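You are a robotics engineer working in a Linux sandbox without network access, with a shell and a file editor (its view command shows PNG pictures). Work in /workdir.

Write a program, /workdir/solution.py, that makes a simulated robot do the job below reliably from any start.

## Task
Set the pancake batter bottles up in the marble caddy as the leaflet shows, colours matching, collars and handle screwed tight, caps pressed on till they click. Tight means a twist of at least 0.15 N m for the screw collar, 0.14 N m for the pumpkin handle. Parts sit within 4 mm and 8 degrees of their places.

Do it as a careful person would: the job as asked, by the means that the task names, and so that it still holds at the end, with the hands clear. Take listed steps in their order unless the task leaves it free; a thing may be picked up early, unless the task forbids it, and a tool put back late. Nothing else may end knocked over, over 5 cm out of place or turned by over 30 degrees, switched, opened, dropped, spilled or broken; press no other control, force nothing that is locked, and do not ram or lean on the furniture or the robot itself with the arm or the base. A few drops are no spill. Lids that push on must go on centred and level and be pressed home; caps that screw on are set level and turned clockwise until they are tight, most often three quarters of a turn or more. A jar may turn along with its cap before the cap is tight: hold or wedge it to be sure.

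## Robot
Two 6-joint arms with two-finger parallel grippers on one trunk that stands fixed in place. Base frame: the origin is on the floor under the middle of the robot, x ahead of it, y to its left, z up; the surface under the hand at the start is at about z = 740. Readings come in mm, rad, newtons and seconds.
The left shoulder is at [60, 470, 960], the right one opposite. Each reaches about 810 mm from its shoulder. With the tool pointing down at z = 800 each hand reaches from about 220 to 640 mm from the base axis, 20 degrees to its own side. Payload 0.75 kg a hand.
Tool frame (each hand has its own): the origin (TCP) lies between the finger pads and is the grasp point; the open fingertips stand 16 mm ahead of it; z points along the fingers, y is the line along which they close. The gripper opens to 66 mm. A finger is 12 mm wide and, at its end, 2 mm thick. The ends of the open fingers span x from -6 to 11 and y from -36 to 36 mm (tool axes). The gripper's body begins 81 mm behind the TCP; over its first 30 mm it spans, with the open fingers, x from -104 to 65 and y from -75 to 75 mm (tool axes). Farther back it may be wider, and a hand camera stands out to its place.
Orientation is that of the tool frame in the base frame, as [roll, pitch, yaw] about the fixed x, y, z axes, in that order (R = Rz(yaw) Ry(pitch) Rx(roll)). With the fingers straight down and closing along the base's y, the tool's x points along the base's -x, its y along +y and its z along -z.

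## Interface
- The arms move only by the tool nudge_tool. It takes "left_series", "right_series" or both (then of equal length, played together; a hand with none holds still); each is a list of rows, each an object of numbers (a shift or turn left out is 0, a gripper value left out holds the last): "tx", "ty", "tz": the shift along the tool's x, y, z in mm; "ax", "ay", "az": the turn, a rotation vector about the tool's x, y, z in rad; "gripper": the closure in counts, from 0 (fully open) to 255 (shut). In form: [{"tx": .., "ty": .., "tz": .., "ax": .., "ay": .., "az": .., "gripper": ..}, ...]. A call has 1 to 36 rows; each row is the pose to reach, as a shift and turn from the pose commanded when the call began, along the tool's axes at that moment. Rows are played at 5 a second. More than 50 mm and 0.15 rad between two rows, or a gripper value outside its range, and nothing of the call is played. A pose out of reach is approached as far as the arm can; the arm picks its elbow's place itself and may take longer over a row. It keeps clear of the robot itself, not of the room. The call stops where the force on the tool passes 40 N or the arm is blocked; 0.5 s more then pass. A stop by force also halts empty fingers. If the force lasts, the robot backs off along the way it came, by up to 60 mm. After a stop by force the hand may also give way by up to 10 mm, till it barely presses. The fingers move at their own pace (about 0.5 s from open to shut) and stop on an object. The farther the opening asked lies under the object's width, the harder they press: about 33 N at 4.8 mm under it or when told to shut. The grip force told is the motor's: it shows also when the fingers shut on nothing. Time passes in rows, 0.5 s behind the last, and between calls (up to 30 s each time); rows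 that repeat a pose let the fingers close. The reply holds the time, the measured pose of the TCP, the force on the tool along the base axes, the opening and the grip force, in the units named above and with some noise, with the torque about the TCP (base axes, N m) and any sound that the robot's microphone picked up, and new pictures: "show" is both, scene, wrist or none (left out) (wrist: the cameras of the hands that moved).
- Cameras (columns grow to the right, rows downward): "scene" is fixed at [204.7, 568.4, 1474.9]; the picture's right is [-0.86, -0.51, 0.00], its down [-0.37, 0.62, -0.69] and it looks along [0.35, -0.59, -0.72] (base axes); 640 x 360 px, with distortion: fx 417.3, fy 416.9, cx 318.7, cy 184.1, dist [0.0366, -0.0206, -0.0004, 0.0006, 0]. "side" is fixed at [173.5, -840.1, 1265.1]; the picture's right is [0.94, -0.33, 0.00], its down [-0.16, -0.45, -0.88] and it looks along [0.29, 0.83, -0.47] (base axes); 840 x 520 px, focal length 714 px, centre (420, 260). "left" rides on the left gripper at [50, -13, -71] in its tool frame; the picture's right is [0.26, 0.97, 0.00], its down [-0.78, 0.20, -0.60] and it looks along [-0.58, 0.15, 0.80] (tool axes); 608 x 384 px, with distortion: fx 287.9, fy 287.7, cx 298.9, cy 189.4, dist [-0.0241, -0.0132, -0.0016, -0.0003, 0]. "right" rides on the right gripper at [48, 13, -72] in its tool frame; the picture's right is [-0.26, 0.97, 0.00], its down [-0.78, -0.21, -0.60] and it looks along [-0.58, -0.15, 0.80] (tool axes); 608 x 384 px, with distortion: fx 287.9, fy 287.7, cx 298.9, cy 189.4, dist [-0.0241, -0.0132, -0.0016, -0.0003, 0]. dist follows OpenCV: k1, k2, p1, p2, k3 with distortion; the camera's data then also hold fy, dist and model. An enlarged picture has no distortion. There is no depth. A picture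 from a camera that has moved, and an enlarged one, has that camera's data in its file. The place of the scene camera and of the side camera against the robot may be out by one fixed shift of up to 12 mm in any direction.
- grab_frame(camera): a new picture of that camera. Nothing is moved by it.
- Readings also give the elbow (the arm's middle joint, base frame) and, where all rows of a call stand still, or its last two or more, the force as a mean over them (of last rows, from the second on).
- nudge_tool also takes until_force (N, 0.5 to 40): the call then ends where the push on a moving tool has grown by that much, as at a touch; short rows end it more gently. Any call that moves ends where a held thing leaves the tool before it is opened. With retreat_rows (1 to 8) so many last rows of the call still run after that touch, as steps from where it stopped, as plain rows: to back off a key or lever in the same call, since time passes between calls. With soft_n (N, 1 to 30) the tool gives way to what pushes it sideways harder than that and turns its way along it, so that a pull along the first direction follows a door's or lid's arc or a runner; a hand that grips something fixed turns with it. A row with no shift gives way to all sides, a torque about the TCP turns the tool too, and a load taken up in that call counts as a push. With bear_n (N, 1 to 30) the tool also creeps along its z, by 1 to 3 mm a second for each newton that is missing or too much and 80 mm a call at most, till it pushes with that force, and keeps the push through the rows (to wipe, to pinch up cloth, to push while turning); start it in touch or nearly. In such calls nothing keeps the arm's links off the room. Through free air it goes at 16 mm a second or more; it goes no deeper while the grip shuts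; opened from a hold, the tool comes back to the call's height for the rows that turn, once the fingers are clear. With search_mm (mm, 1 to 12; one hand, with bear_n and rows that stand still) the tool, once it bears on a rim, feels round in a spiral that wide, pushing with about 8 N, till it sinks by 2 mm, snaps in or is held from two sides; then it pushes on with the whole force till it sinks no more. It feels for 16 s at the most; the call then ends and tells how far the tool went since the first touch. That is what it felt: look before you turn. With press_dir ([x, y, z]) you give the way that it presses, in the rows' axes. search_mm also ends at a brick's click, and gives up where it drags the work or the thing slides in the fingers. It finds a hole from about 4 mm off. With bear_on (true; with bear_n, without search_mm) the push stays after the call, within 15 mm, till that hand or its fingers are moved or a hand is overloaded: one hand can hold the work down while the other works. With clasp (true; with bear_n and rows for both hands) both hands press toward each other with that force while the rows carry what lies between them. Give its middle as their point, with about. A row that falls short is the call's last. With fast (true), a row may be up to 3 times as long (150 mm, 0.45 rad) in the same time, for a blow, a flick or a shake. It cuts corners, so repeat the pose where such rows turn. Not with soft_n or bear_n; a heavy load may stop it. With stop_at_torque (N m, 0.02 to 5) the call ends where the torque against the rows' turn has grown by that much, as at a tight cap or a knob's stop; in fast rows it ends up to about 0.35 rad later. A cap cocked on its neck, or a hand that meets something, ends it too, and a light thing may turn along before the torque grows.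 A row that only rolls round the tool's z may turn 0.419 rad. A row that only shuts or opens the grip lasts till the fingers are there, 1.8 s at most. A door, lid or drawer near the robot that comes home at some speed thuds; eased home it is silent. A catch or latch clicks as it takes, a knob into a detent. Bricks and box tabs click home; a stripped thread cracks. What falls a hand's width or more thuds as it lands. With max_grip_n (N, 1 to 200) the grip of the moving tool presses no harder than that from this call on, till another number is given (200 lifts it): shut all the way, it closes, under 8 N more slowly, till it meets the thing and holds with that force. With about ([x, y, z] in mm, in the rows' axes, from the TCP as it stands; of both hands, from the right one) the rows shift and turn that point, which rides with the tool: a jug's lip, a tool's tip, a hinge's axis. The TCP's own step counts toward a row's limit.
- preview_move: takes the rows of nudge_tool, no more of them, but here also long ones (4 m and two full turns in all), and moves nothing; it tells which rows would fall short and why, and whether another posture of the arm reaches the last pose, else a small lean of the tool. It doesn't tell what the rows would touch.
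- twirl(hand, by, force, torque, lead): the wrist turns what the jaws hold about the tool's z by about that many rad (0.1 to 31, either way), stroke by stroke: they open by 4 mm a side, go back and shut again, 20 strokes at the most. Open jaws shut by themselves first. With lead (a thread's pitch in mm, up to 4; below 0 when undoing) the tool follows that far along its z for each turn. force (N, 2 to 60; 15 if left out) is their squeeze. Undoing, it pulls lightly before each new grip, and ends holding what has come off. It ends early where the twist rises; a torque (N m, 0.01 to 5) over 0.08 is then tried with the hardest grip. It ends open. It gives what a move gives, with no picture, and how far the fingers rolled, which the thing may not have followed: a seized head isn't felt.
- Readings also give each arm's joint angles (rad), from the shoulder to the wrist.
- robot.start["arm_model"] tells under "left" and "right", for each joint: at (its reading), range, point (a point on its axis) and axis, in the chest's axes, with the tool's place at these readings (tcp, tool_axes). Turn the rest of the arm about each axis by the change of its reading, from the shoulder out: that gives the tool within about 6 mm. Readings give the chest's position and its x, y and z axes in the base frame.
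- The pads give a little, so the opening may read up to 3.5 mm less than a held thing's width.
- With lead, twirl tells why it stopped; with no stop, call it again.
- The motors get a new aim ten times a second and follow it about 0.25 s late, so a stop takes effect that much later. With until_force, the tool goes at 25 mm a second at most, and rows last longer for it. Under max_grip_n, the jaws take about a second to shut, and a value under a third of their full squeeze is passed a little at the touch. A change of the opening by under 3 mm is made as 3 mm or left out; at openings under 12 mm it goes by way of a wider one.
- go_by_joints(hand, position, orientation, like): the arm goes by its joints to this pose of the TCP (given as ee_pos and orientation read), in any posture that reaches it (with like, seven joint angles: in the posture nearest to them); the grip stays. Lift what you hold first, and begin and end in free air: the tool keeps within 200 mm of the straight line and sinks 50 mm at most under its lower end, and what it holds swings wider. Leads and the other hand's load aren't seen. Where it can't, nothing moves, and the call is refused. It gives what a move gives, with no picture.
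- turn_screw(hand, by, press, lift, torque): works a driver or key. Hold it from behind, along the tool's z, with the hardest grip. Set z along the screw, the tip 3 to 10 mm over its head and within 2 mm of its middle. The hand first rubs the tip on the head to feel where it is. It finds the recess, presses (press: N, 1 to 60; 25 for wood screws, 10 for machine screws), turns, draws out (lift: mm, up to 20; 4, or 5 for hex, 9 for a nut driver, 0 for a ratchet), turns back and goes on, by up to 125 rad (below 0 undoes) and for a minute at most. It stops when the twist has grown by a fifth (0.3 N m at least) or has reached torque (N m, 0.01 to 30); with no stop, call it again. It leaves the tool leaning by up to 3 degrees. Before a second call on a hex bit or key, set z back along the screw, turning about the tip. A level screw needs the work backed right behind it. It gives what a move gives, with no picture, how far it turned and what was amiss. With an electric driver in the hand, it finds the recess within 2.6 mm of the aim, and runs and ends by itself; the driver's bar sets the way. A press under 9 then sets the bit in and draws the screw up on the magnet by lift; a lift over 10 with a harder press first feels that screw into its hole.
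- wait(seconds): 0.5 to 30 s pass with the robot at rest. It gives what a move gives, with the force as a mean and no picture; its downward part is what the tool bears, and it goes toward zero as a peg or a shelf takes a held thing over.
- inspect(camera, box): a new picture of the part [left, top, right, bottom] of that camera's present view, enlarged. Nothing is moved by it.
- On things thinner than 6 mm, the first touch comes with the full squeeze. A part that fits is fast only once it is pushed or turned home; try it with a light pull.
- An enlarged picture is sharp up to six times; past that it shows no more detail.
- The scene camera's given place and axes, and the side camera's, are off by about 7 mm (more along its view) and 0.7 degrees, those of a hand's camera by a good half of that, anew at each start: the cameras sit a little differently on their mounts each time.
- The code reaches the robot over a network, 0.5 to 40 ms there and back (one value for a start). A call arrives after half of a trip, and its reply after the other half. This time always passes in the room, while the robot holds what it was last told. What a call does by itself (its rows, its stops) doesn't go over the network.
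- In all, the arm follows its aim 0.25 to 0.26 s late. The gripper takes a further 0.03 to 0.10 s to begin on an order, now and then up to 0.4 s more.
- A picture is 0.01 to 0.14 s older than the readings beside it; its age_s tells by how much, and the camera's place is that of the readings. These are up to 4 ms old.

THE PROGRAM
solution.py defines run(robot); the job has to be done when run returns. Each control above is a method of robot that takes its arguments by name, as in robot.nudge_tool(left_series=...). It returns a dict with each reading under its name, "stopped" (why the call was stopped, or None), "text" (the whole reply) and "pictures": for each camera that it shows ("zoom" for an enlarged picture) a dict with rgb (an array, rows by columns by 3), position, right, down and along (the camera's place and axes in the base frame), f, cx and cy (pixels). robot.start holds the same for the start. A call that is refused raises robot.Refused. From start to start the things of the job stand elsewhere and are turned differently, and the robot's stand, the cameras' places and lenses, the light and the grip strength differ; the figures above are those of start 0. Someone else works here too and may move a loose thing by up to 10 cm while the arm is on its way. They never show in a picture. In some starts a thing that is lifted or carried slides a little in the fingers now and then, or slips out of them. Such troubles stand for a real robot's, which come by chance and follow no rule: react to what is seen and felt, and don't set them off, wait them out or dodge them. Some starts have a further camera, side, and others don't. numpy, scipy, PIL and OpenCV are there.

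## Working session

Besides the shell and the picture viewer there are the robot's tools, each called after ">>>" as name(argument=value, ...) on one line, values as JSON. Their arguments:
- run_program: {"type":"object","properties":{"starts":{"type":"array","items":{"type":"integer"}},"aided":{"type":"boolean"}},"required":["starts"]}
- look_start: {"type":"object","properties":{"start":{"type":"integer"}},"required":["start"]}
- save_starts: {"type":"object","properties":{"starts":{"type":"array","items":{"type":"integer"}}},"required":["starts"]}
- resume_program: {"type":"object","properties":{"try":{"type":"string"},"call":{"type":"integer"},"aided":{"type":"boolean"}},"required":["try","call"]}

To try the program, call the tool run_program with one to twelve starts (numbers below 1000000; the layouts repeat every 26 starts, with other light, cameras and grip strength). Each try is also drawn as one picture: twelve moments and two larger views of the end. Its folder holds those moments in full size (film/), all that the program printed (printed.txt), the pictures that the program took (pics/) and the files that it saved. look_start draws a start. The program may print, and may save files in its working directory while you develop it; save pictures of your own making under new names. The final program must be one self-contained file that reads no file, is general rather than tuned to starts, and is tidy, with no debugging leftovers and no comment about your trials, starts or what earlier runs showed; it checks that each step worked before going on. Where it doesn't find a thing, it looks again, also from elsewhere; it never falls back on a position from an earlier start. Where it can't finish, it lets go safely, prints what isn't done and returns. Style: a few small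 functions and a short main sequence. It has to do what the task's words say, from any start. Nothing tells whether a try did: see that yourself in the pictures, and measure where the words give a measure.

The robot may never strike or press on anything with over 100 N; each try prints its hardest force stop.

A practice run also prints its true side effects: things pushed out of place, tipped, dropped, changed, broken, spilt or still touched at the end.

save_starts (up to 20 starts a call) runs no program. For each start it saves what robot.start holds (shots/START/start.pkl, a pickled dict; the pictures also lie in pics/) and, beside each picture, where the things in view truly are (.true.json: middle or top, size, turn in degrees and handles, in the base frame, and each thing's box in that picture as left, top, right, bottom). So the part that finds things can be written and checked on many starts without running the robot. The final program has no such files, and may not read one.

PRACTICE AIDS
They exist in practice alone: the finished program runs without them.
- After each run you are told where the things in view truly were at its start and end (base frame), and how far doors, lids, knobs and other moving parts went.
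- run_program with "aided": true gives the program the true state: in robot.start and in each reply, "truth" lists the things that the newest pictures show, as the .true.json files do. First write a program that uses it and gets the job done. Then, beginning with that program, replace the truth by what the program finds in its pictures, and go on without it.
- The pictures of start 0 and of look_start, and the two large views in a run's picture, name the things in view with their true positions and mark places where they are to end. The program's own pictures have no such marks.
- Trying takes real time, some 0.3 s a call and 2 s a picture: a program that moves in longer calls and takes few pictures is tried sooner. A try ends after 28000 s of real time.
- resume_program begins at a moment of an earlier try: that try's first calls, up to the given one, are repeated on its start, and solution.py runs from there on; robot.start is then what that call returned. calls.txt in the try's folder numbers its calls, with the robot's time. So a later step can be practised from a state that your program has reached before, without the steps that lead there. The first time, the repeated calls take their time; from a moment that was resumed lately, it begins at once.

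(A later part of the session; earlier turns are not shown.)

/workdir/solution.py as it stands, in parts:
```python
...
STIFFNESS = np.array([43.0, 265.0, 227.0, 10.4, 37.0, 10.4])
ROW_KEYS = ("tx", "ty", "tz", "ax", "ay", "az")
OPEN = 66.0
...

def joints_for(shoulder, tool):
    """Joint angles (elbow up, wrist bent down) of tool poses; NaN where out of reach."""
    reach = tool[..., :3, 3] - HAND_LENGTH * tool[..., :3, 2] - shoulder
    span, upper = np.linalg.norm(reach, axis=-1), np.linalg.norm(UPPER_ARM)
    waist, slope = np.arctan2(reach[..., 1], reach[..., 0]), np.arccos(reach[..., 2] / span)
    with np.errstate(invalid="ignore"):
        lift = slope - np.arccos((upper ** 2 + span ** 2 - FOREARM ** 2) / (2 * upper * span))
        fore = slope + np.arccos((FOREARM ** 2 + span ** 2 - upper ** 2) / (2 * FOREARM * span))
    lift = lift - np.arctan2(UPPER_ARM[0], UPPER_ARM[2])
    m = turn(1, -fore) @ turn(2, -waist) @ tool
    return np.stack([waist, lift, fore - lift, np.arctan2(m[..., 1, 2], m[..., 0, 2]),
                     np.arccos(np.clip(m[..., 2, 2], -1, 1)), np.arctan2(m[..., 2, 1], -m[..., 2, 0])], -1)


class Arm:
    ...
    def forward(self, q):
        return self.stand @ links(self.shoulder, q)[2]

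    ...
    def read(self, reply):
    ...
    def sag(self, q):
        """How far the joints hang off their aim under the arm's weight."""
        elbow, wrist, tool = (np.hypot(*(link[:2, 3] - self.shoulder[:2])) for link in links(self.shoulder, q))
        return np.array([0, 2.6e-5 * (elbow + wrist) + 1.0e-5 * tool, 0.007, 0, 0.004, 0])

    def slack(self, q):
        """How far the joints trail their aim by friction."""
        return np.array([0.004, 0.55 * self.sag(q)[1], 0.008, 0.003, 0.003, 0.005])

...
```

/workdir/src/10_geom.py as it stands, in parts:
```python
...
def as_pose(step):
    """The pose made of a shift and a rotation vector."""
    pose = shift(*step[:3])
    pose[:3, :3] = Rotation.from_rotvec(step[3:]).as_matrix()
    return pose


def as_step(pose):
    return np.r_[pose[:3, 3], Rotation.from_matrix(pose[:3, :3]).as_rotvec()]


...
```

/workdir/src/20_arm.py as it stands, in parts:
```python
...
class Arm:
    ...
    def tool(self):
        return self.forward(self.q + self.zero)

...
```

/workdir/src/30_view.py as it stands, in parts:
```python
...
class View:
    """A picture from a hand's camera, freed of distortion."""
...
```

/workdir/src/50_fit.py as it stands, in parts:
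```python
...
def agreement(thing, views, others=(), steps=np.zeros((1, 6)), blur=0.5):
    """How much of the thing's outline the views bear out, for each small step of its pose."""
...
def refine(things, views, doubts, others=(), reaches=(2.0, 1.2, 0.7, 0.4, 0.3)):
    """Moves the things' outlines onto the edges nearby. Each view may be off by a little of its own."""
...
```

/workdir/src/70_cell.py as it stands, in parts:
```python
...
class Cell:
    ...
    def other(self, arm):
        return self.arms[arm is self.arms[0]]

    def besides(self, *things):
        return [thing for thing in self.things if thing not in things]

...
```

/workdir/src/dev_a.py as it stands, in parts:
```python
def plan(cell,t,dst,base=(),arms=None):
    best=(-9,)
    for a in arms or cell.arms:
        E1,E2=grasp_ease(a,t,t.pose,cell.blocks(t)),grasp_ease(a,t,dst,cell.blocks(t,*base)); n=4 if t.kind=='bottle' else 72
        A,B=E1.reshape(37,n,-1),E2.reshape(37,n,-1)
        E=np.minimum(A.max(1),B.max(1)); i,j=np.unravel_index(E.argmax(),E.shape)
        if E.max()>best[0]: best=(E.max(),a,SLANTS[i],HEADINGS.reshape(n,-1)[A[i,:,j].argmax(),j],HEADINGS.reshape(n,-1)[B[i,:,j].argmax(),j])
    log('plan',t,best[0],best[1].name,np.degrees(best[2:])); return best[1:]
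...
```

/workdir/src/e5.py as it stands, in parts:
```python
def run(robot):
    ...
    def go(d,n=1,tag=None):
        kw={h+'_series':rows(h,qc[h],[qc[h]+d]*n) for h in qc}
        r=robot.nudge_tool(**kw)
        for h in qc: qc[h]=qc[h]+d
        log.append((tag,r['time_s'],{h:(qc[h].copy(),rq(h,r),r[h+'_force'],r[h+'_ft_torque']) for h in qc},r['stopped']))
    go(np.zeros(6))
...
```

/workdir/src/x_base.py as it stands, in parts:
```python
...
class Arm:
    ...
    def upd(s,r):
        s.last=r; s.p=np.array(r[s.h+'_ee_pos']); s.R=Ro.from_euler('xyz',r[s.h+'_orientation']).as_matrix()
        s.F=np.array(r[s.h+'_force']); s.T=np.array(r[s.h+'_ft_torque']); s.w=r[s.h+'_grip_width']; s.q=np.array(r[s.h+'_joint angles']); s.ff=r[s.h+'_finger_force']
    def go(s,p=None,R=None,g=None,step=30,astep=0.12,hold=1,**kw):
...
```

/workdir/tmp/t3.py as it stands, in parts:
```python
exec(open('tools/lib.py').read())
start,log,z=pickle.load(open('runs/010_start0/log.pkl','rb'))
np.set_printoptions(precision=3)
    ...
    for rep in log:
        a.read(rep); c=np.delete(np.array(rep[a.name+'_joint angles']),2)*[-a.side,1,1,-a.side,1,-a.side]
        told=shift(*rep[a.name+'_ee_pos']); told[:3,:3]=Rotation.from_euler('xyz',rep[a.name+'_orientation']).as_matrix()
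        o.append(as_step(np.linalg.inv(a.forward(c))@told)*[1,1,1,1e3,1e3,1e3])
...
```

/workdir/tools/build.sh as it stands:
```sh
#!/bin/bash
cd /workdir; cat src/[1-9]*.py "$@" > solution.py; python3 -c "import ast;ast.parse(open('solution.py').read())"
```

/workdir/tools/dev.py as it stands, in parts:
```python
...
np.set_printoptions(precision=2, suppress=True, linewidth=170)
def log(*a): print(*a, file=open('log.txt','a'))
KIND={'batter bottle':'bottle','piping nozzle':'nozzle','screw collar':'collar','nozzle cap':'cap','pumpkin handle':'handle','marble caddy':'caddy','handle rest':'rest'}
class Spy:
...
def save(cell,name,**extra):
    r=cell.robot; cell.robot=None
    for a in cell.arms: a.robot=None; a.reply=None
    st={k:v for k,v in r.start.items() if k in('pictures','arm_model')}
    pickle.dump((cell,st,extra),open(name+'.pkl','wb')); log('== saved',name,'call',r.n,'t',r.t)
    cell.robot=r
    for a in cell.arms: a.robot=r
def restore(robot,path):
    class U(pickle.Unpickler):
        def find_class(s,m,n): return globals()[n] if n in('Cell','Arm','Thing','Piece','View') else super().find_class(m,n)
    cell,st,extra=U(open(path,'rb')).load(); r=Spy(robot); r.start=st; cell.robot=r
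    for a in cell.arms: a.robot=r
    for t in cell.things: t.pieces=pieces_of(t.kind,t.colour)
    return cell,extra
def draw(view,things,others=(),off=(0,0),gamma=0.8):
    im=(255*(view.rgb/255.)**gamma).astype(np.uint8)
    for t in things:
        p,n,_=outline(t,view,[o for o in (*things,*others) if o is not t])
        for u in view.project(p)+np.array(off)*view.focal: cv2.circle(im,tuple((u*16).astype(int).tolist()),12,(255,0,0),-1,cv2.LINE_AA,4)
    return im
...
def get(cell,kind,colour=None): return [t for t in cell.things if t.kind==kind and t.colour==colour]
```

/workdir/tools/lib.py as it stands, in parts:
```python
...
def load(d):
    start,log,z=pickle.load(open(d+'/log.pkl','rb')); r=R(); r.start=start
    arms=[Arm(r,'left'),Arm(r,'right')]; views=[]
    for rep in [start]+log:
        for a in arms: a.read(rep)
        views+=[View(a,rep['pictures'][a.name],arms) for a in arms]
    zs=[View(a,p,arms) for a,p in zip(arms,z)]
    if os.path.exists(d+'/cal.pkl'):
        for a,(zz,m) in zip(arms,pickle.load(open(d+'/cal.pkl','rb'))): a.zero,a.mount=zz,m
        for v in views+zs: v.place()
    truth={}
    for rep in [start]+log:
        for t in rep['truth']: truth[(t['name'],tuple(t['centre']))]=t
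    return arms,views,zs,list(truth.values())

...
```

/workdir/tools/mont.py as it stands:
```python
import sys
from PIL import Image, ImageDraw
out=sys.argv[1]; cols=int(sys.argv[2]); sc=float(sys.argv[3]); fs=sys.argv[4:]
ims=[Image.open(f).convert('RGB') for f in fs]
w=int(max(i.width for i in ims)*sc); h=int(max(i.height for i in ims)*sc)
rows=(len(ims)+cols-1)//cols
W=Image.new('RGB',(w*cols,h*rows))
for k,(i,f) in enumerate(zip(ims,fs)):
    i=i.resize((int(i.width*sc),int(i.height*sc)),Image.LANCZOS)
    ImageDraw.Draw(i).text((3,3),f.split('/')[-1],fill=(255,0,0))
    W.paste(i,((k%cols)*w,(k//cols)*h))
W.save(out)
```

>>> run_program(starts=[0,4,7], aided=true)

```text
start 0: the program crashed; ended at 43 s after 14 calls; force stops 0; side effects: none; picture: runs/011_start0/film.png
truly, at the start (base frame, mm): batter bottle middle [351.0, 92.0, 795.0], turned -144.0 degrees; piping nozzle middle [606.0, -236.0, 759.0], turned 133.0 degrees; batter bottle middle [703.0, 204.0, 795.0], turned 6.0 degrees; piping nozzle middle [459.0, -154.0, 759.0], turned -93.0 degrees; batter bottle middle [346.0, -27.0, 795.0], turned -175.0 degrees; piping nozzle middle [456.0, -207.0, 759.0], turned 137.0 degrees; screw collar middle [483.0, -388.0, 750.0], turned -132.0 degrees; nozzle cap middle [582.0, -151.0, 751.0], turned 147.0 degrees; screw collar middle [590.0, -317.0, 750.0], turned -23.0 degrees; nozzle cap middle [647.0, -150.0, 751.0], turned 147.0 degrees; screw collar middle [692.0, -317.0, 750.0], turned 48.0 degrees; nozzle cap middle [504.0, -214.0, 751.0], turned -144.0 degrees; pumpkin handle middle [395.0, 235.0, 755.0], turned -87.0 degrees; marble caddy middle [540.0, -10.0, 765.0], turned -90.0 degrees; leaflet middle [785.0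, -51.0, 873.0], turned -91.0 degrees
truly, at the end (base frame, mm): batter bottle middle [351.0, 92.0, 795.0], turned -144.0 degrees; piping nozzle middle [606.0, -236.0, 759.0], turned 133.0 degrees; batter bottle middle [703.0, 204.0, 795.0], turned 6.0 degrees; piping nozzle middle [459.0, -154.0, 759.0], turned -93.0 degrees; batter bottle middle [346.0, -27.0, 795.0], turned -175.0 degrees; piping nozzle middle [456.0, -207.0, 759.0], turned 137.0 degrees; screw collar middle [483.0, -388.0, 750.0], turned -132.0 degrees; nozzle cap middle [582.0, -151.0, 751.0], turned 147.0 degrees; screw collar middle [590.0, -317.0, 750.0], turned -23.0 degrees; nozzle cap middle [647.0, -150.0, 751.0], turned 147.0 degrees; screw collar middle [692.0, -317.0, 750.0], turned 48.0 degrees; nozzle cap middle [504.0, -214.0, 751.0], turned -144.0 degrees; pumpkin handle middle [395.0, 235.0, 755.0], turned -87.0 degrees; sugar pumpkin middle [430.0, 440.0, 769.0], turned -90.0 degrees; fence biscuit middle [430.0, 522.0, 771.0], turned -90.0 degrees; bat biscuit middle [485.0, 530.0, 781.0], turned -90.0 degrees
Traceback (most recent call last):
  File "solution.py", line 821, in run
    cell=begin(robot); save(cell,'s0'); cad=cell.things[0]
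                       ~~~~^^^^^^^^^^^
  File "solution.py", line 726, in save
    pickle.dump((cell,st,extra),open(name+'.pkl','wb')); log('== saved',name,'call',r.n,'t',r.t)
    ~~~~~~~~~~~^^^^^^^^^^^^^^^^^^^^^^^^^^^^^^^^^^^^^^^^
_pickle.PicklingError: Can't pickle <class '<run_path>.Cell'>: import of module '<run_path>' failed

start 4: the program crashed; ended at 43 s after 14 calls; force stops 0; side effects: none; picture: runs/011_start4/film.png
truly, at the start (base frame, mm): batter bottle middle [760.0, 318.0, 795.0], turned 119.0 degrees; piping nozzle middle [467.0, -241.0, 759.0], turned 90.0 degrees; batter bottle middle [554.0, 164.0, 795.0], turned 49.0 degrees; piping nozzle middle [490.0, -150.0, 759.0], turned -167.0 degrees; batter bottle middle [337.0, 64.0, 795.0], turned -43.0 degrees; piping nozzle middle [701.0, -345.0, 759.0], turned 154.0 degrees; screw collar middle [546.0, -307.0, 750.0], turned 160.0 degrees; nozzle cap middle [566.0, -167.0, 751.0], turned 52.0 degrees; screw collar middle [326.0, -230.0, 750.0], turned -25.0 degrees; nozzle cap middle [433.0, -163.0, 751.0], turned -136.0 degrees; screw collar middle [322.0, -10.0, 750.0], turned -156.0 degrees; nozzle cap middle [584.0, -250.0, 751.0], turned 4.0 degrees; pumpkin handle middle [338.0, 226.0, 755.0], turned 4.0 degrees; marble caddy middle [540.0, -10.0, 765.0], turned -90.0 degrees
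truly, at the end (base frame, mm): batter bottle middle [760.0, 318.0, 795.0], turned 119.0 degrees; piping nozzle middle [467.0, -241.0, 759.0], turned 90.0 degrees; batter bottle middle [554.0, 164.0, 795.0], turned 49.0 degrees; piping nozzle middle [490.0, -150.0, 759.0], turned -167.0 degrees; batter bottle middle [337.0, 64.0, 795.0], turned -43.0 degrees; piping nozzle middle [701.0, -345.0, 759.0], turned 154.0 degrees; screw collar middle [546.0, -307.0, 750.0], turned 160.0 degrees; nozzle cap middle [566.0, -167.0, 751.0], turned 52.0 degrees; screw collar middle [326.0, -230.0, 750.0], turned -25.0 degrees; nozzle cap middle [433.0, -163.0, 751.0], turned -136.0 degrees; screw collar middle [322.0, -10.0, 750.0], turned -156.0 degrees; nozzle cap middle [584.0, -250.0, 751.0], turned 4.0 degrees; pumpkin handle middle [338.0, 226.0, 755.0], turned 4.0 degrees; sugar pumpkin middle [430.0, 440.0, 769.0], turned -90.0 degrees; fence biscuit middle [430.0, 522.0, 771.0], turned -90.0 degrees; bat biscuit middle [485.0, 530.0, 781.0], turned -90.0 degrees
Traceback (most recent call last):
  File "solution.py", line 821, in run
    cell=begin(robot); save(cell,'s0'); cad=cell.things[0]
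                       ~~~~^^^^^^^^^^^
  File "solution.py", line 726, in save
    pickle.dump((cell,st,extra),open(name+'.pkl','wb')); log('== saved',name,'call',r.n,'t',r.t)
    ~~~~~~~~~~~^^^^^^^^^^^^^^^^^^^^^^^^^^^^^^^^^^^^^^^^
_pickle.PicklingError: Can't pickle <class '<run_path>.Cell'>: import of module '<run_path>' failed

start 7: the program crashed; ended at 43 s after 14 calls; force stops 0; side effects: none; picture: runs/011_start7/film.png
truly, at the start (base frame, mm): batter bottle middle [446.0, 340.0, 795.0], turned 124.0 degrees; piping nozzle middle [647.0, -312.0, 759.0], turned 172.0 degrees; batter bottle middle [569.0, 241.0, 795.0], turned 162.0 degrees; piping nozzle middle [408.0, -210.0, 759.0], turned -136.0 degrees; batter bottle middle [639.0, 262.0, 795.0], turned -90.0 degrees; piping nozzle middle [648.0, -169.0, 759.0], turned 77.0 degrees; screw collar middle [475.0, -321.0, 750.0], turned 16.0 degrees; nozzle cap middle [560.0, -176.0, 751.0], turned -46.0 degrees; screw collar middle [302.0, -161.0, 750.0], turned -178.0 degrees; nozzle cap middle [396.0, -20.0, 751.0], turned -91.0 degrees; screw collar middle [504.0, -119.0, 750.0], turned 87.0 degrees; nozzle cap middle [562.0, -300.0, 751.0], turned 128.0 degrees; pumpkin handle middle [385.0, 160.0, 755.0], turned 2.0 degrees; marble caddy middle [540.0, 40.0, 765.0], turned -90.0 degrees; sugar pumpkin middle [430.0, 490.0, 769.0], turned -90.0 degrees; handle rest middle [650.0, 340.0, 760.0], turned -90.0 degrees
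truly, at the end (base frame, mm): batter bottle middle [446.0, 340.0, 795.0], turned 124.0 degrees; piping nozzle middle [647.0, -312.0, 759.0], turned 172.0 degrees; batter bottle middle [569.0, 241.0, 795.0], turned 162.0 degrees; piping nozzle middle [408.0, -210.0, 759.0], turned -136.0 degrees; batter bottle middle [639.0, 262.0, 795.0], turned -90.0 degrees; piping nozzle middle [648.0, -169.0, 759.0], turned 77.0 degrees; screw collar middle [475.0, -321.0, 750.0], turned 16.0 degrees; nozzle cap middle [560.0, -176.0, 751.0], turned -46.0 degrees; screw collar middle [302.0, -161.0, 750.0], turned -178.0 degrees; nozzle cap middle [396.0, -20.0, 751.0], turned -91.0 degrees; screw collar middle [504.0, -119.0, 750.0], turned 87.0 degrees; nozzle cap middle [562.0, -300.0, 751.0], turned 128.0 degrees; pumpkin handle middle [385.0, 160.0, 755.0], turned 2.0 degrees; sugar pumpkin middle [430.0, 490.0, 769.0], turned -90.0 degrees; fence biscuit middle [430.0, 572.0, 771.0], turned -90.0 degrees; bat biscuit middle [485.0, 580.0, 781.0], turned -90.0 degrees
Traceback (most recent call last):
  File "solution.py", line 821, in run
    cell=begin(robot); save(cell,'s0'); cad=cell.things[0]
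                       ~~~~^^^^^^^^^^^
  File "solution.py", line 726, in save
    pickle.dump((cell,st,extra),open(name+'.pkl','wb')); log('== saved',name,'call',r.n,'t',r.t)
    ~~~~~~~~~~~^^^^^^^^^^^^^^^^^^^^^^^^^^^^^^^^^^^^^^^^
_pickle.PicklingError: Can't pickle <class '<run_path>.Cell'>: import of module '<run_path>' failed
```

```bash
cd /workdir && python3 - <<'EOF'
s=open('tools/dev.py').read()
s=s.replace("def log(*a)","""import sys, types
_m=sys.modules['devmod']=types.ModuleType('devmod')
for _c in(Cell,Arm,Thing,Piece,View): _c.__module__='devmod'; setattr(_m,_c.__name__,_c)
def log(*a)""")
s=s.replace("""    class U(pickle.Unpickler):
        def find_class(s,m,n): return globals()[n] if n in('Cell','Arm','Thing','Piece','View') else super().find_class(m,n)
    cell,st,extra=U(open(path,'rb')).load();""","    cell,st,extra=pickle.load(open(path,'rb'));")
open('tools/dev.py','w').write(s)
EOF
cat > tools/fake.py <<'EOF'
"""Smoke test: replays a recorded survey, then moves ideally and shows grey pictures.  usage: fake.py [survey run dir]"""
import sys,os,runpy,pickle,numpy as np
from scipy.spatial.transform import Rotation as Ro
os.chdir('/workdir'); D=sys.argv[1] if len(sys.argv)>1 else 'runs/010_start0'
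start,LOG,Z=pickle.load(open(D+'/log.pkl','rb')); G=runpy.run_path('solution.py')
os.makedirs('tmp/fake',exist_ok=True); os.chdir('tmp/fake'); os.system('rm -f *.png log.txt texts.txt')
class Robot:
    class Refused(Exception): pass
    def __init__(s):
        s.start=start; s.k=0; s.t=0; s.arms={h:G['Arm'](s,h) for h in('left','right')}; s.w={'left':66.,'right':66.}
    def reply(s):
        r={'stopped':None,'text':'','time_s':s.t,'pictures':{},'truth':[]}
        for h,a in s.arms.items():
            T=a.forward(a.q); r[h+'_ee_pos']=T[:3,3]; r[h+'_orientation']=Ro.from_matrix(T[:3,:3]).as_euler('xyz')
            r[h+'_joint angles']=np.insert(a.q*[-a.side,1,1,-a.side,1,-a.side],2,0); r[h+'_force']=r[h+'_ft_torque']=[0,0,0]; r[h+'_grip_width']=s.w[h]; r[h+'_finger_force']=0
        return r
    def pic(s,h,box=(0,0,608,384)):
        a=s.arms[h]; C=a.forward(a.q)@a.eye; k=608/(box[2]-box[0])
        return dict(rgb=np.full((384,608,3),128,np.uint8),position=C[:3,3],right=C[:3,0],down=C[:3,1],along=C[:3,2],f=288*k,cx=(299-box[0])*k,cy=(189-box[1])*k)
    def nudge_tool(s,show=None,**kw):
        if show and s.k<len(LOG):
            r=LOG[s.k]; s.k+=1
            for a in s.arms.values(): a.read(r); a.aim=a.q-a.sag(a.q)
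            return r
        for h,a in s.arms.items():
            rows=kw.get(h+'_series')
            if rows is None: continue
            assert 1<=len(rows)<=36; P=[G['as_pose'](np.array([r.get(k,0) for k in G['ROW_KEYS']])) for r in rows]
            for A,B in zip([np.eye(4)]+P,P):
                st=G['as_step'](np.linalg.inv(A)@B); assert np.linalg.norm(st[:3])<=50 and np.linalg.norm(st[3:])<=.15,st
            aim=G['joints_for'](a.shoulder,a.forward(a.aim)@P[-1]); assert not np.isnan(aim).any()
            a.aim=aim; q=aim+a.sag(a.q); a.q=np.clip(a.q,q-a.slack(q),q+a.slack(q)); s.t+=.5+len(rows)/5
            for r in rows:
                if 'gripper' in r: s.w[h]=66*(1-r['gripper']/255) if r['gripper']<255 else 20.
        r=s.reply()
        if show: r['pictures']={h:s.pic(h) for h in s.arms}
        return r
    def wait(s,seconds): s.t+=seconds; return s.reply()
    def inspect(s,camera,box): return {'text':'','pictures':{'zoom':s.pic(camera,box)}}
    def grab_frame(s,camera): return {'text':'','pictures':{camera:s.pic(camera)}}
r=Robot(); G['run'](r); print('ok',r.t)
EOF
tools/build.sh tools/dev.py src/dev_a.py; time python3 tools/fake.py; head -30 tmp/fake/log.txt
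```

```text
ok 152.89999999999998
== saved s0 call 14 t 5.0
plan purple bottle 0.9337619899542466 right [ 60. 150.  60.]
hover look purple bottle [-0.] [-0.] [-0.  0.  0. -0. -0. -0.] [2.  2.  0.5]
at grasp [ 0.36 -1.48 -2.05] [0. 0. 0.]
gripped 20.0 0.0 [ 0.36 -1.48 -2.05]
lifted 20.0 [0. 0. 0.] [ 0.42 -1.4  41.31]
== saved b_purple call 36 t 37.499999999999986
align purple bottle inhand [ 0.  0.  0. -0.  0. -0.] base [0. 0. 0. 0. 0. 0.] off [0. 0. 0. 0.] 
      rel [-3.2  -2.18 14.04] [0.53 0.15] -89.9215791143144 sd [3.   3.   3.   2.85 2.85 2.85] [0.] [0.]
   settled [ 0.13 -0.08  9.04]
align purple bottle inhand [ 0.  0.  0. -0. -0.  0.] base [0. 0. 0. 0. 0. 0.] off [0. 0. 0. 0.] 
      rel [0.38 0.75 9.08] [-0.14 -0.46] -89.93553955602816 sd [3.   3.   3.   2.85 2.85 2.85] [0.] [0.]
   settled [ 0.13 -0.08  9.04]
   down 3 [ 0.45 -1.    3.13] [0. 0. 0.] [0. 0. 0.] 20.0
   down -4 [ 0.74 -0.82 -3.23] [0. 0. 0.] [0. 0. 0.] 20.0
   down -12 [  0.93  -0.7  -10.82] [0. 0. 0.] [0. 0. 0.] 20.0
   down -20 [  0.95  -0.7  -18.8 ] [0. 0. 0.] [0. 0. 0.] 20.0
   down -28 [  0.8   -0.81 -27.17] [0. 0. 0.] [0. 0. 0.] 20.0
   down -34 [  0.57  -0.98 -33.69] [0. 0. 0.] [0. 0. 0.] 20.0
   push 2 [-1.7  -1.43 -6.73] [-0.13  0.77 -0.31] [0. 0. 0.] [0. 0. 0.] 20.0
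   push 5 [ -3.99  -3.53 -15.94] [-0.31  1.91 -1.1 ] [0. 0. 0.] [0. 0. 0.] 20.0
placed [ 53.68  -8.1  -14.72  -1.83  -1.38 -88.82]
plan green bottle 0.7874128198131037 left [ 45. 340. 340.]
hover look green bottle [0.] [0.] [0. 0. 0. 0. 0. 0.] [2.  2.  0.5]
at grasp [ 0.27  0.96 -0.61] [0. 0. 0.]
gripped 20.0 0.0 [ 0.27  0.96 -0.66]
lifted 20.0 [0. 0. 0.] [-0.18  1.18 41.49]
== saved b_green call 71 t 83.19999999999996
align green bottle inhand [ 0.  0.  0. -0.  0. -0.] base [ 0.  0.  0. -0. -0. -0.] off [0. 0. 0. 0.] 
      rel [-1.88  1.86 10.71] [ 0.33 -0.38] -0.19267286732030325 sd [3.   3.   3.   2.85 2.85 2.85] [-0.] [0.]
real	0m7.361s
user	0m10.380s
sys	0m0.212s
```

```bash
cd /workdir && sed -i 's/E=np.minimum(A.max(1),B.max(1)); i,j/E=np.minimum(A.max(1),B.max(1))-0.3*SLANTS[:,None]; i,j/' src/dev_a.py && tools/build.sh tools/dev.py src/dev_a.py
```

```text
(no output)
```

>>> run_program(starts=[0,4,7], aided=true)

```text
start 0: the program ran to its end; ended at 225 s after 149 calls; force stops 0; side effects: none; picture: runs/012_start0/film.png
truly, at the start (base frame, mm): batter bottle middle [351.0, 92.0, 795.0], turned -144.0 degrees; piping nozzle middle [606.0, -236.0, 759.0], turned 133.0 degrees; batter bottle middle [703.0, 204.0, 795.0], turned 6.0 degrees; piping nozzle middle [459.0, -154.0, 759.0], turned -93.0 degrees; batter bottle middle [346.0, -27.0, 795.0], turned -175.0 degrees; piping nozzle middle [456.0, -207.0, 759.0], turned 137.0 degrees; screw collar middle [483.0, -388.0, 750.0], turned -132.0 degrees; nozzle cap middle [582.0, -151.0, 751.0], turned 147.0 degrees; screw collar middle [590.0, -317.0, 750.0], turned -23.0 degrees; nozzle cap middle [647.0, -150.0, 751.0], turned 147.0 degrees; screw collar middle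 [692.0, -317.0, 750.0], turned 48.0 degrees; nozzle cap middle [504.0, -214.0, 751.0], turned -144.0 degrees; pumpkin handle middle [395.0, 235.0, 755.0], turned -87.0 degrees; marble caddy middle [540.0, -10.0, 765.0], turned -90.0 degrees; leaflet middle [785.0, -51.0, 873.0], turned -91.0 degrees
truly, at the end (base frame, mm): batter bottle middle [511.0, 40.0, 803.0], turned -89.0 degrees; piping nozzle middle [606.0, -236.0, 759.0], turned 133.0 degrees; batter bottle middle [511.0, -60.0, 803.0], turned 1.0 degrees; piping nozzle middle [459.0, -154.0, 759.0], turned -93.0 degrees; batter bottle middle [598.0, -9.0, 803.0], turned 90.0 degrees; piping nozzle middle [456.0, -207.0, 759.0], turned 137.0 degrees; screw collar middle [483.0, -388.0, 750.0], turned -132.0 degrees; nozzle cap middle [582.0, -151.0, 751.0], turned 147.0 degrees; screw collar middle [590.0, -317.0, 750.0], turned -23.0 degrees; nozzle cap middle [647.0, -150.0, 751.0], turned 147.0 degrees; screw collar middle [692.0, -317.0, 750.0], turned 48.0 degrees; nozzle cap middle [504.0, -214.0, 751.0], turned -144.0 degrees; pumpkin handle middle [395.0, 235.0, 755.0], turned -87.0 degrees; sugar pumpkin middle [430.0, 440.0, 769.0], turned -90.0 degrees; fence biscuit middle [430.0, 522.0, 771.0], turned -90.0 degrees; bat biscuit middle [485.0, 530.0, 781.0], turned -90.0 degrees

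start 4: the program ran to its end; ended at 211 s after 138 calls; force stops 0; side effects: none; picture: runs/012_start4/film.png
truly, at the start (base frame, mm): batter bottle middle [760.0, 318.0, 795.0], turned 119.0 degrees; piping nozzle middle [467.0, -241.0, 759.0], turned 90.0 degrees; batter bottle middle [554.0, 164.0, 795.0], turned 49.0 degrees; piping nozzle middle [490.0, -150.0, 759.0], turned -167.0 degrees; batter bottle middle [337.0, 64.0, 795.0], turned -43.0 degrees; piping nozzle middle [701.0, -345.0, 759.0], turned 154.0 degrees; screw collar middle [546.0, -307.0, 750.0], turned 160.0 degrees; nozzle cap middle [566.0, -167.0, 751.0], turned 52.0 degrees; screw collar middle [326.0, -230.0, 750.0], turned -25.0 degrees; nozzle cap middle [433.0, -163.0, 751.0], turned -136.0 degrees; screw collar middle [322.0, -10.0, 750.0], turned -156.0 degrees; nozzle cap middle [584.0, -250.0, 751.0], turned 4.0 degrees; pumpkin handle middle [338.0, 226.0, 755.0], turned 4.0 degrees; marble caddy middle [540.0, -10.0, 765.0], turned -90.0 degrees
truly, at the end (base frame, mm): batter bottle middle [511.0, 40.0, 803.0], turned 88.0 degrees; piping nozzle middle [467.0, -241.0, 759.0], turned 90.0 degrees; batter bottle middle [511.0, -60.0, 803.0], turned 0.0 degrees; piping nozzle middle [490.0, -150.0, 759.0], turned -167.0 degrees; batter bottle middle [598.0, -10.0, 803.0], turned -90.0 degrees; piping nozzle middle [701.0, -345.0, 759.0], turned 154.0 degrees; screw collar middle [546.0, -307.0, 750.0], turned 160.0 degrees; nozzle cap middle [566.0, -167.0, 751.0], turned 52.0 degrees; screw collar middle [326.0, -230.0, 750.0], turned -25.0 degrees; nozzle cap middle [433.0, -163.0, 751.0], turned -136.0 degrees; screw collar middle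 [322.0, -10.0, 750.0], turned -156.0 degrees; nozzle cap middle [584.0, -250.0, 751.0], turned 4.0 degrees; pumpkin handle middle [338.0, 226.0, 755.0], turned 4.0 degrees; sugar pumpkin middle [430.0, 440.0, 769.0], turned -90.0 degrees; fence biscuit middle [430.0, 522.0, 771.0], turned -90.0 degrees; bat biscuit middle [485.0, 530.0, 781.0], turned -90.0 degrees

start 7: the program ran to its end; ended at 203 s after 136 calls; force stops 0; side effects: none; picture: runs/012_start7/film.png
truly, at the start (base frame, mm): batter bottle middle [446.0, 340.0, 795.0], turned 124.0 degrees; piping nozzle middle [647.0, -312.0, 759.0], turned 172.0 degrees; batter bottle middle [569.0, 241.0, 795.0], turned 162.0 degrees; piping nozzle middle [408.0, -210.0, 759.0], turned -136.0 degrees; batter bottle middle [639.0, 262.0, 795.0], turned -90.0 degrees; piping nozzle middle [648.0, -169.0, 759.0], turned 77.0 degrees; screw collar middle [475.0, -321.0, 750.0], turned 16.0 degrees; nozzle cap middle [560.0, -176.0, 751.0], turned -46.0 degrees; screw collar middle [302.0, -161.0, 750.0], turned -178.0 degrees; nozzle cap middle [396.0, -20.0, 751.0], turned -91.0 degrees; screw collar middle [504.0, -119.0, 750.0], turned 87.0 degrees; nozzle cap middle [562.0, -300.0, 751.0], turned 128.0 degrees; pumpkin handle middle [385.0, 160.0, 755.0], turned 2.0 degrees; marble caddy middle [540.0, 40.0, 765.0], turned -90.0 degrees; sugar pumpkin middle [430.0, 490.0, 769.0], turned -90.0 degrees; handle rest middle [650.0, 340.0, 760.0], turned -90.0 degrees
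truly, at the end (base frame, mm): batter bottle middle [511.0, 90.0, 803.0], turned 0.0 degrees; piping nozzle middle [647.0, -312.0, 759.0], turned 172.0 degrees; batter bottle middle [511.0, -11.0, 803.0], turned 180.0 degrees; piping nozzle middle [408.0, -210.0, 759.0], turned -136.0 degrees; batter bottle middle [598.0, 40.0, 803.0], turned -90.0 degrees; piping nozzle middle [648.0, -169.0, 759.0], turned 77.0 degrees; screw collar middle [475.0, -321.0, 750.0], turned 16.0 degrees; nozzle cap middle [560.0, -176.0, 751.0], turned -46.0 degrees; screw collar middle [302.0, -161.0, 750.0], turned -178.0 degrees; nozzle cap middle [396.0, -20.0, 751.0], turned -91.0 degrees; screw collar middle [504.0, -119.0, 750.0], turned 87.0 degrees; nozzle cap middle [562.0, -300.0, 751.0], turned 128.0 degrees; pumpkin handle middle [385.0, 160.0, 755.0], turned 2.0 degrees; sugar pumpkin middle [430.0, 490.0, 769.0], turned -90.0 degrees; fence biscuit middle [430.0, 572.0, 771.0], turned -90.0 degrees; bat biscuit middle [485.0, 580.0, 781.0], turned -90.0 degrees
```

```bash
cd /workdir && cat runs/012_start0/log.txt | cut -c1-190 && python3 tools/mont.py tmp/m.png 2 0.7 runs/012_start0/v*_align.png runs/012_start0/v00[45]*
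```

```text
== saved s0 call 14 t 45.1
plan purple bottle 0.6544534184849422 right [ 50. 300.  30.]
hover look purple bottle [0.51] [0.5] [ 0.22 -0.65 -0.19  0.   -0.    0.  ] [0.3  0.44 0.3 ]
at grasp [ 0.94 -0.14  1.01] [-0.6 -0.8  0.7]
gripped 25.8 32.9 [ 0.81 -0.05  0.91]
lifted 25.8 [ 0.   0.4 -3.6] [-0.81 -0.43 41.23]
== saved b_purple call 26 t 69.4
align purple bottle inhand [-1.62 -0.24 -0.76 -0.23  0.44 -1.58] base [ 0.49 -0.81 -0.09 -0.05  0.13  0.29] off [-0.18  0.41  0.27 -0.6 ] 
      rel [-4.45  0.61  9.08] [0.68 0.04] 88.00636756712247 sd [0.36 0.32 0.26 0.15 0.28 0.41] [0.54] [0.8]
   settled [0.03 0.16 9.12]
align purple bottle inhand [ 1.27 -0.32 -0.09 -0.09 -0.68 -0.26] base [ 0.31 -0.28 -0.2   0.01  0.06  0.03] off [-0.3   0.24  0.19 -0.72] 
      rel [0.73 1.39 9.32] [-0.56 -0.52] 89.75039613118733 sd [0.3  0.31 0.2  0.15 0.23 0.39] [0.56] [0.83]
   settled [-0.23 -0.22  9.09]
   down 3 [-1.06  0.35  2.88] [-2.9 -3.3 -1.2] [-0.01  0.01 -0.04] 25.8
   down -4 [-0.13  0.93 -0.51] [ 1.   2.2 -1.3] [0.12 0.02 0.03] 25.8
   down -12 [-1.44  0.56 -9.72] [-0.3  0.8 -0.3] [0.07 0.   0.01] 25.8
   down -20 [ -1.11   0.79 -19.86] [-1.9 -2.  -0.3] [-0.01  0.07  0.04] 25.8
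   down -28 [ -0.01   1.29 -21.85] [-3.4 -2.9  3.1] [-0.16  0.05 -0.07] 25.8
   down -34 [  1.33   2.6  -21.62] [-5.4 -5.3  6.6] [0.04 0.14 0.21] 25.8
   push 2 [0.06 0.1  0.04] [ 0.12 -0.13 -0.14] [-2.5 -2.3  8.6] [0.06 0.06 0.12] 25.8
   push 5 [ 0.09 -0.43 -0.01] [0.05 0.29 0.23] [-3.4 -2.4 12.6] [-0.05  0.11  0.06] 25.8
placed [58.33  1.76 11.97  1.2  -1.01 89.23]
plan green bottle 0.5659296488744789 left [ 40. 330. 330.]
hover look green bottle [0.38] [0.62] [-1.    0.22 -0.42  0.   -0.    0.  ] [0.42 0.3  0.34]
at grasp [ 0.06  0.49 -0.09] [-1.4  0.4  0.3]
gripped 26.0 32.8 [-0.24 -0.87 -0.  ]
lifted 26.0 [ 0.2 -0.6 -2.4] [-1.95  1.49 37.32]
== saved b_green call 70 t 129.2
align green bottle inhand [-0.56 -1.75 -1.15 -1.03  0.    2.4 ] base [-0.79  2.01  0.07  0.07 -0.06 -0.14] off [-0.06 -0.37 -0.07  0.85] 
      rel [-1.41 -3.11 12.8 ] [-0.64  0.54] 2.027376784552086 sd [0.29 0.3  0.2  0.21 0.18 0.59] [0.55] [0.66]
   settled [-0.15  0.23  7.95]
align green bottle inhand [ 0.6   1.59 -1.54  1.39 -0.29 -1.34] base [-0.1   1.3  -0.21  0.32 -0.05 -0.05] off [-0.34  0.17  0.15  0.31] 
      rel [0.67 0.51 7.03] [-0.23 -1.  ] -1.3558162057838987 sd [0.3  0.29 0.21 0.19 0.17 0.54] [0.64] [0.72]
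   settled [0.2  0.06 7.01]
   down 3 [ 0.45 -0.15  2.62] [-0.6 -0.5 -0.5] [-0.03  0.01  0.03] 25.8
   down -4 [ 0.45 -0.72 -2.18] [ 0.  -0.5  0.5] [0.01 0.02 0.02] 25.8
   down -12 [  0.    -0.14 -12.14] [-0.1  1.1 -1. ] [ 0.   -0.03  0.02] 25.8
   down -20 [  0.23  -0.72 -20.13] [ 0.4 -0.8 -1.4] [0.07 0.05 0.01] 25.8
   down -28 [  0.99  -1.1  -24.33] [ 1.  -0.9  4. ] [ 0.22  0.05 -0.01] 25.8
   down -34 [  1.77  -2.49 -24.34] [-2.6  2.7  7.9] [ 0.23  0.08 -0.1 ] 25.8
   push 2 [ 0.11 -0.08  0.01] [-0.09 -0.07  0.01] [-2.2  1.8  8.2] [ 0.19  0.09 -0.1 ] 25.8
   push 5 [-0.23  0.4  -0.2 ] [ 0.03  0.23 -0.42] [-1.9  3.5  9.7] [ 0.05 -0.23 -0.08] 25.8
placed [-28.   -52.24   8.33  -2.62  -0.38   0.37]
plan orange bottle 0.9794544095456204 left [ 15.  45. 315.]
hover look orange bottle [0.64] [0.74] [-0.12 -0.05 -1.03  0.    0.   -0.  ] [0.28 0.28 0.31]
at grasp [ 0.12 -0.6   1.07] [ 0.2  0.4 -0.3]
gripped 26.2 32.6 [ 0.63 -1.09  1.26]
lifted 26.2 [ 0.2  0.  -3. ] [-0.68 -0.22 41.68]
== saved b_orange call 112 t 184.1
align orange bottle inhand [-1.17 -0.    0.74 -0.4  -0.05 -0.83] base [-0.24 -1.9  -0.29 -0.03 -0.1  -0.13] off [-0.59 -0.83  0.44  0.99] 
      rel [-2.43  3.35 13.89] [ 0.7  -0.03] -91.97389542294708 sd [0.25 0.23 0.22 0.12 0.13 0.38] [0.72] [0.79]
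   settled [ 1.32 -0.94  7.21]
align orange bottle inhand [-0.07  0.14  0.17  0.15  0.12 -0.23] base [ 0.24  0.13 -0.17 -0.12 -0.21 -0.02] off [-0.42 -0.91  0.38  1.18] 
      rel [ 1.25 -1.01  7.77] [ 0.11 -0.3 ] -90.32888167124406 sd [0.25 0.24 0.22 0.14 0.14 0.42] [0.7] [0.7]
   settled [ 1.64 -0.12 10.21]
   down 3 [-0.6  -0.03  0.33] [ 3.7 -3.2 -2.1] [ 0.01 -0.02  0.  ] 26.2
   down -4 [ 1.1  -0.34 -2.11] [ 2.8 -2.   1.7] [ 0.1   0.11 -0.01] 26.2
   down -12 [  1.01   0.35 -11.78] [ 0.2 -1.2 -1.8] [ 0.02  0.01 -0.04] 26.2
   down -20 [  0.39   0.15 -22.27] [ 2.1 -0.9 -0.6] [ 0.   -0.04 -0.04] 26.2
   down -28 [  0.59  -0.03 -26.19] [-2.8  2.9  2.4] [-0.06 -0.15  0.  ] 26.2
   down -34 [  0.8   -0.25 -26.39] [-3.5  4.5  7.6] [ 0.18  0.12 -0.08] 26.2
   push 2 [ 0.7  -0.59  0.27] [ 0.01 -0.25 -0.  ] [-1.2  2.1 10.6] [ 0.15  0.14 -0.13] 26.2
   push 5 [ 0.59 -0.22  0.18] [ 0.21 -0.21 -0.07] [ 0.7  1.  11.5] [ 0.07 -0.05  0.01] 26.2
placed [-28.24  49.76   7.16  -1.96  -1.12 -88.74]
== saved s1 call 149 t 224.5
```

View /workdir/tmp/m.png

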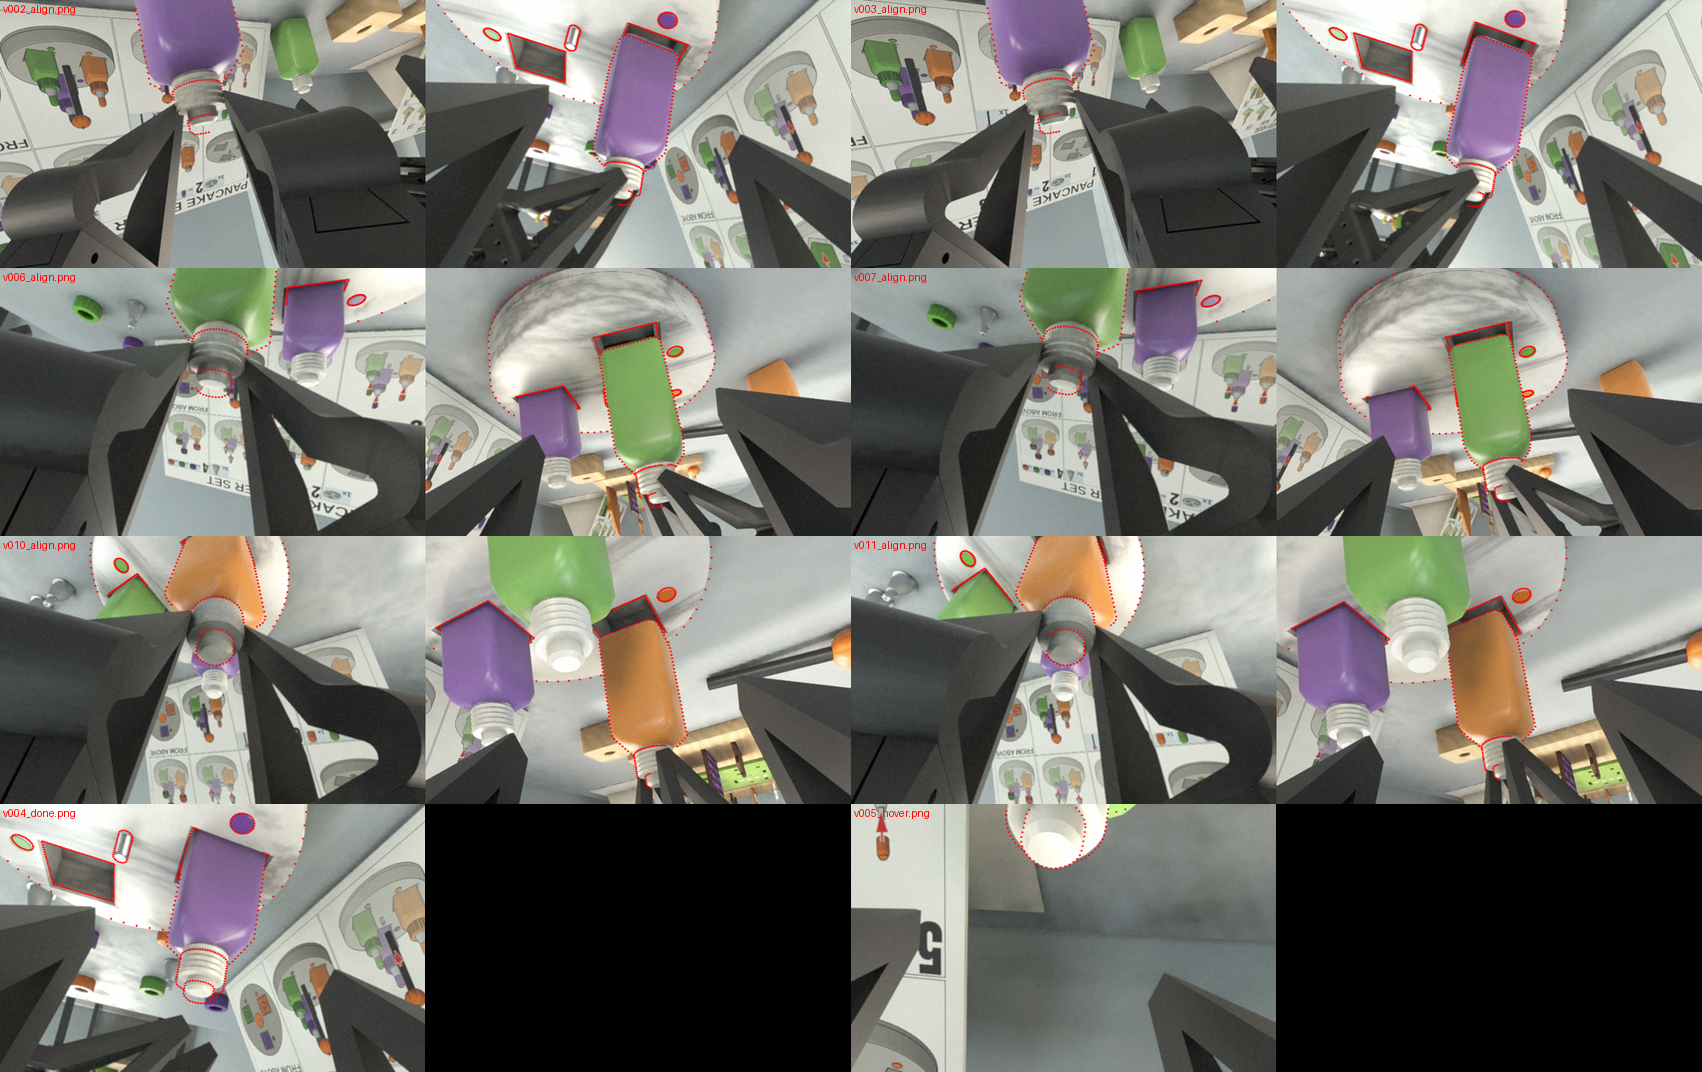

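```bash
cd /workdir && ls runs/012_start0/pics | grep zoom | tr '\n' ' '; cat runs/012_start0/pics/$(ls runs/012_start0/pics | grep zoom.json | head -1); cat > tools/off.py <<'EOF'
import glob,json,sys
exec(''.join(open(f).read() for f in sorted(glob.glob('/workdir/src/[1-9]*.py'))+['/workdir/tools/dev.py']))
log=print
class R: start=None; Refused=Exception
def state(path): return restore(R(),path)[0]
def pic(path):
    j=json.load(open(path+'.json')); j['rgb']=cv2.imread(path+'.png')[...,::-1].copy(); return j
def mont(ims,cols,f='/workdir/tmp/m.png'):
    ims=list(ims)+[ims[0]*0]*(-len(ims)%cols)
    cv2.imwrite(f,np.vstack([np.hstack(ims[i:i+cols]) for i in range(0,len(ims),cols)])[...,::-1])
D6=np.array([1,1,1,57.3,57.3,57.3])
EOF
```

```text
024_zoom.json 024_zoom.png 036_zoom.json 036_zoom.png 037_zoom.json 037_zoom.png 047_zoom.json 047_zoom.png 048_zoom.json 048_zoom.png 066_zoom.json 066_zoom.png 074_zoom.json 074_zoom.png 089_zoom.json 089_zoom.png 090_zoom.json 090_zoom.png 097_zoom.json 097_zoom.png 098_zoom.json 098_zoom.png 117_zoom.json 117_zoom.png 125_zoom.json 125_zoom.png 137_zoom.json 137_zoom.png 138_zoom.json 138_zoom.png 149_zoom.json 149_zoom.png 150_zoom.json 150_zoom.png 173_zoom.json 173_zoom.png {"position": [390.0, -107.9, 898.1], "right": [-0.8524, -0.4948, 0.1693], "down": [0.0854, 0.1877, 0.9785], "along": [-0.5159, 0.8485, -0.1178], "f": 538.7, "cx": 372.8, "cy": 365.3, "age_s": 0.039}
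```

```bash
cd /workdir && cat > tmp/t9.py <<'EOF'
exec(open('tools/off.py').read())
ims=[]
for c,(a,b) in dict(purple=(36,37),green=(89,90)).items():
    cell=state(f'runs/012_start0/b_{c}.pkl'); arm=[x for x in cell.arms if x.held][0]; t=arm.held; cad=cell.things[0]
    V=[View(x,pic(f'runs/012_start0/pics/{n:03}_zoom'),cell.arms) for x,n in((arm,a),(cell.other(arm),b))]
    P=t.pose=arm.tool@arm.grasp; B=cad.pose
    g=np.array([(x,y,z,0,0,0) for x in range(-6,7,1) for y in range(-6,7,1) for z in range(-9,7,1)],float)
    for vs in(V[:1],V[1:],V):
        sc=agreement(t,vs,cell.besides(t),g,0.7); print(g[sc.argmax()],sc.max())
    t.pose=P@as_pose(g[sc.argmax()])
    for k in range(2):
        off,sd=refine([t,cad],V,[[3,3,3,.05,.05,.05],[1,1,.5,.003,.003,.003]],cell.besides(t,cad))
        print(as_step(np.linalg.inv(P)@t.pose)*D6,as_step(np.linalg.inv(B)@cad.pose)*D6,off.ravel()*288,[agreement(t,[v],cell.besides(t)) for v in V])
    ims+=[draw(v,[t,cad],cell.besides(t,cad),o) for v,o in zip(V,off)]
mont([cv2.resize(i,None,fx=1.4,fy=1.4) for i in ims],2)
EOF
python3 tmp/t9.py
```

```text
[ 0. -2. -7.  0.  0.  0.] 0.6423019250314228
[-3.  0. -7.  0.  0.  0.] 0.7714320597052936
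[-1.  0. -6.  0.  0.  0.] 0.7148011674628663
[-2.18 -0.28 -6.41 -0.5   1.18 -1.37] [ 0.32  0.   -0.08 -0.13  0.26  0.28] [ 0.31 -0.28 -0.14  0.58] [array([0.62]), array([0.71])]
[-2.28 -0.31 -6.26 -0.54  1.24 -1.43] [ 0.75 -0.86 -0.85 -0.09  0.18  0.34] [ 0.41 -0.53 -0.08  0.32] [array([0.6]), array([0.71])]
[ 0.  0. -7.  0.  0.  0.] 0.5728968642994376
[ 0.  2. -6.  0.  0.  0.] 0.8113740378348404
[ 0.  0. -6.  0.  0.  0.] 0.661077982943741
[ 0.03  1.31 -6.47  0.28 -0.36  0.87] [-0.94  0.37  0.24 -0.01  0.06 -0.33] [-2.04 -0.6  -0.08  1.98] [array([0.34]), array([0.68])]
[ 0.05  1.22 -6.48  0.25 -0.4   0.71] [-1.35  0.2   0.52  0.05  0.1  -0.45] [-1.75 -0.42 -0.14  1.96] [array([0.37]), array([0.68])]
```

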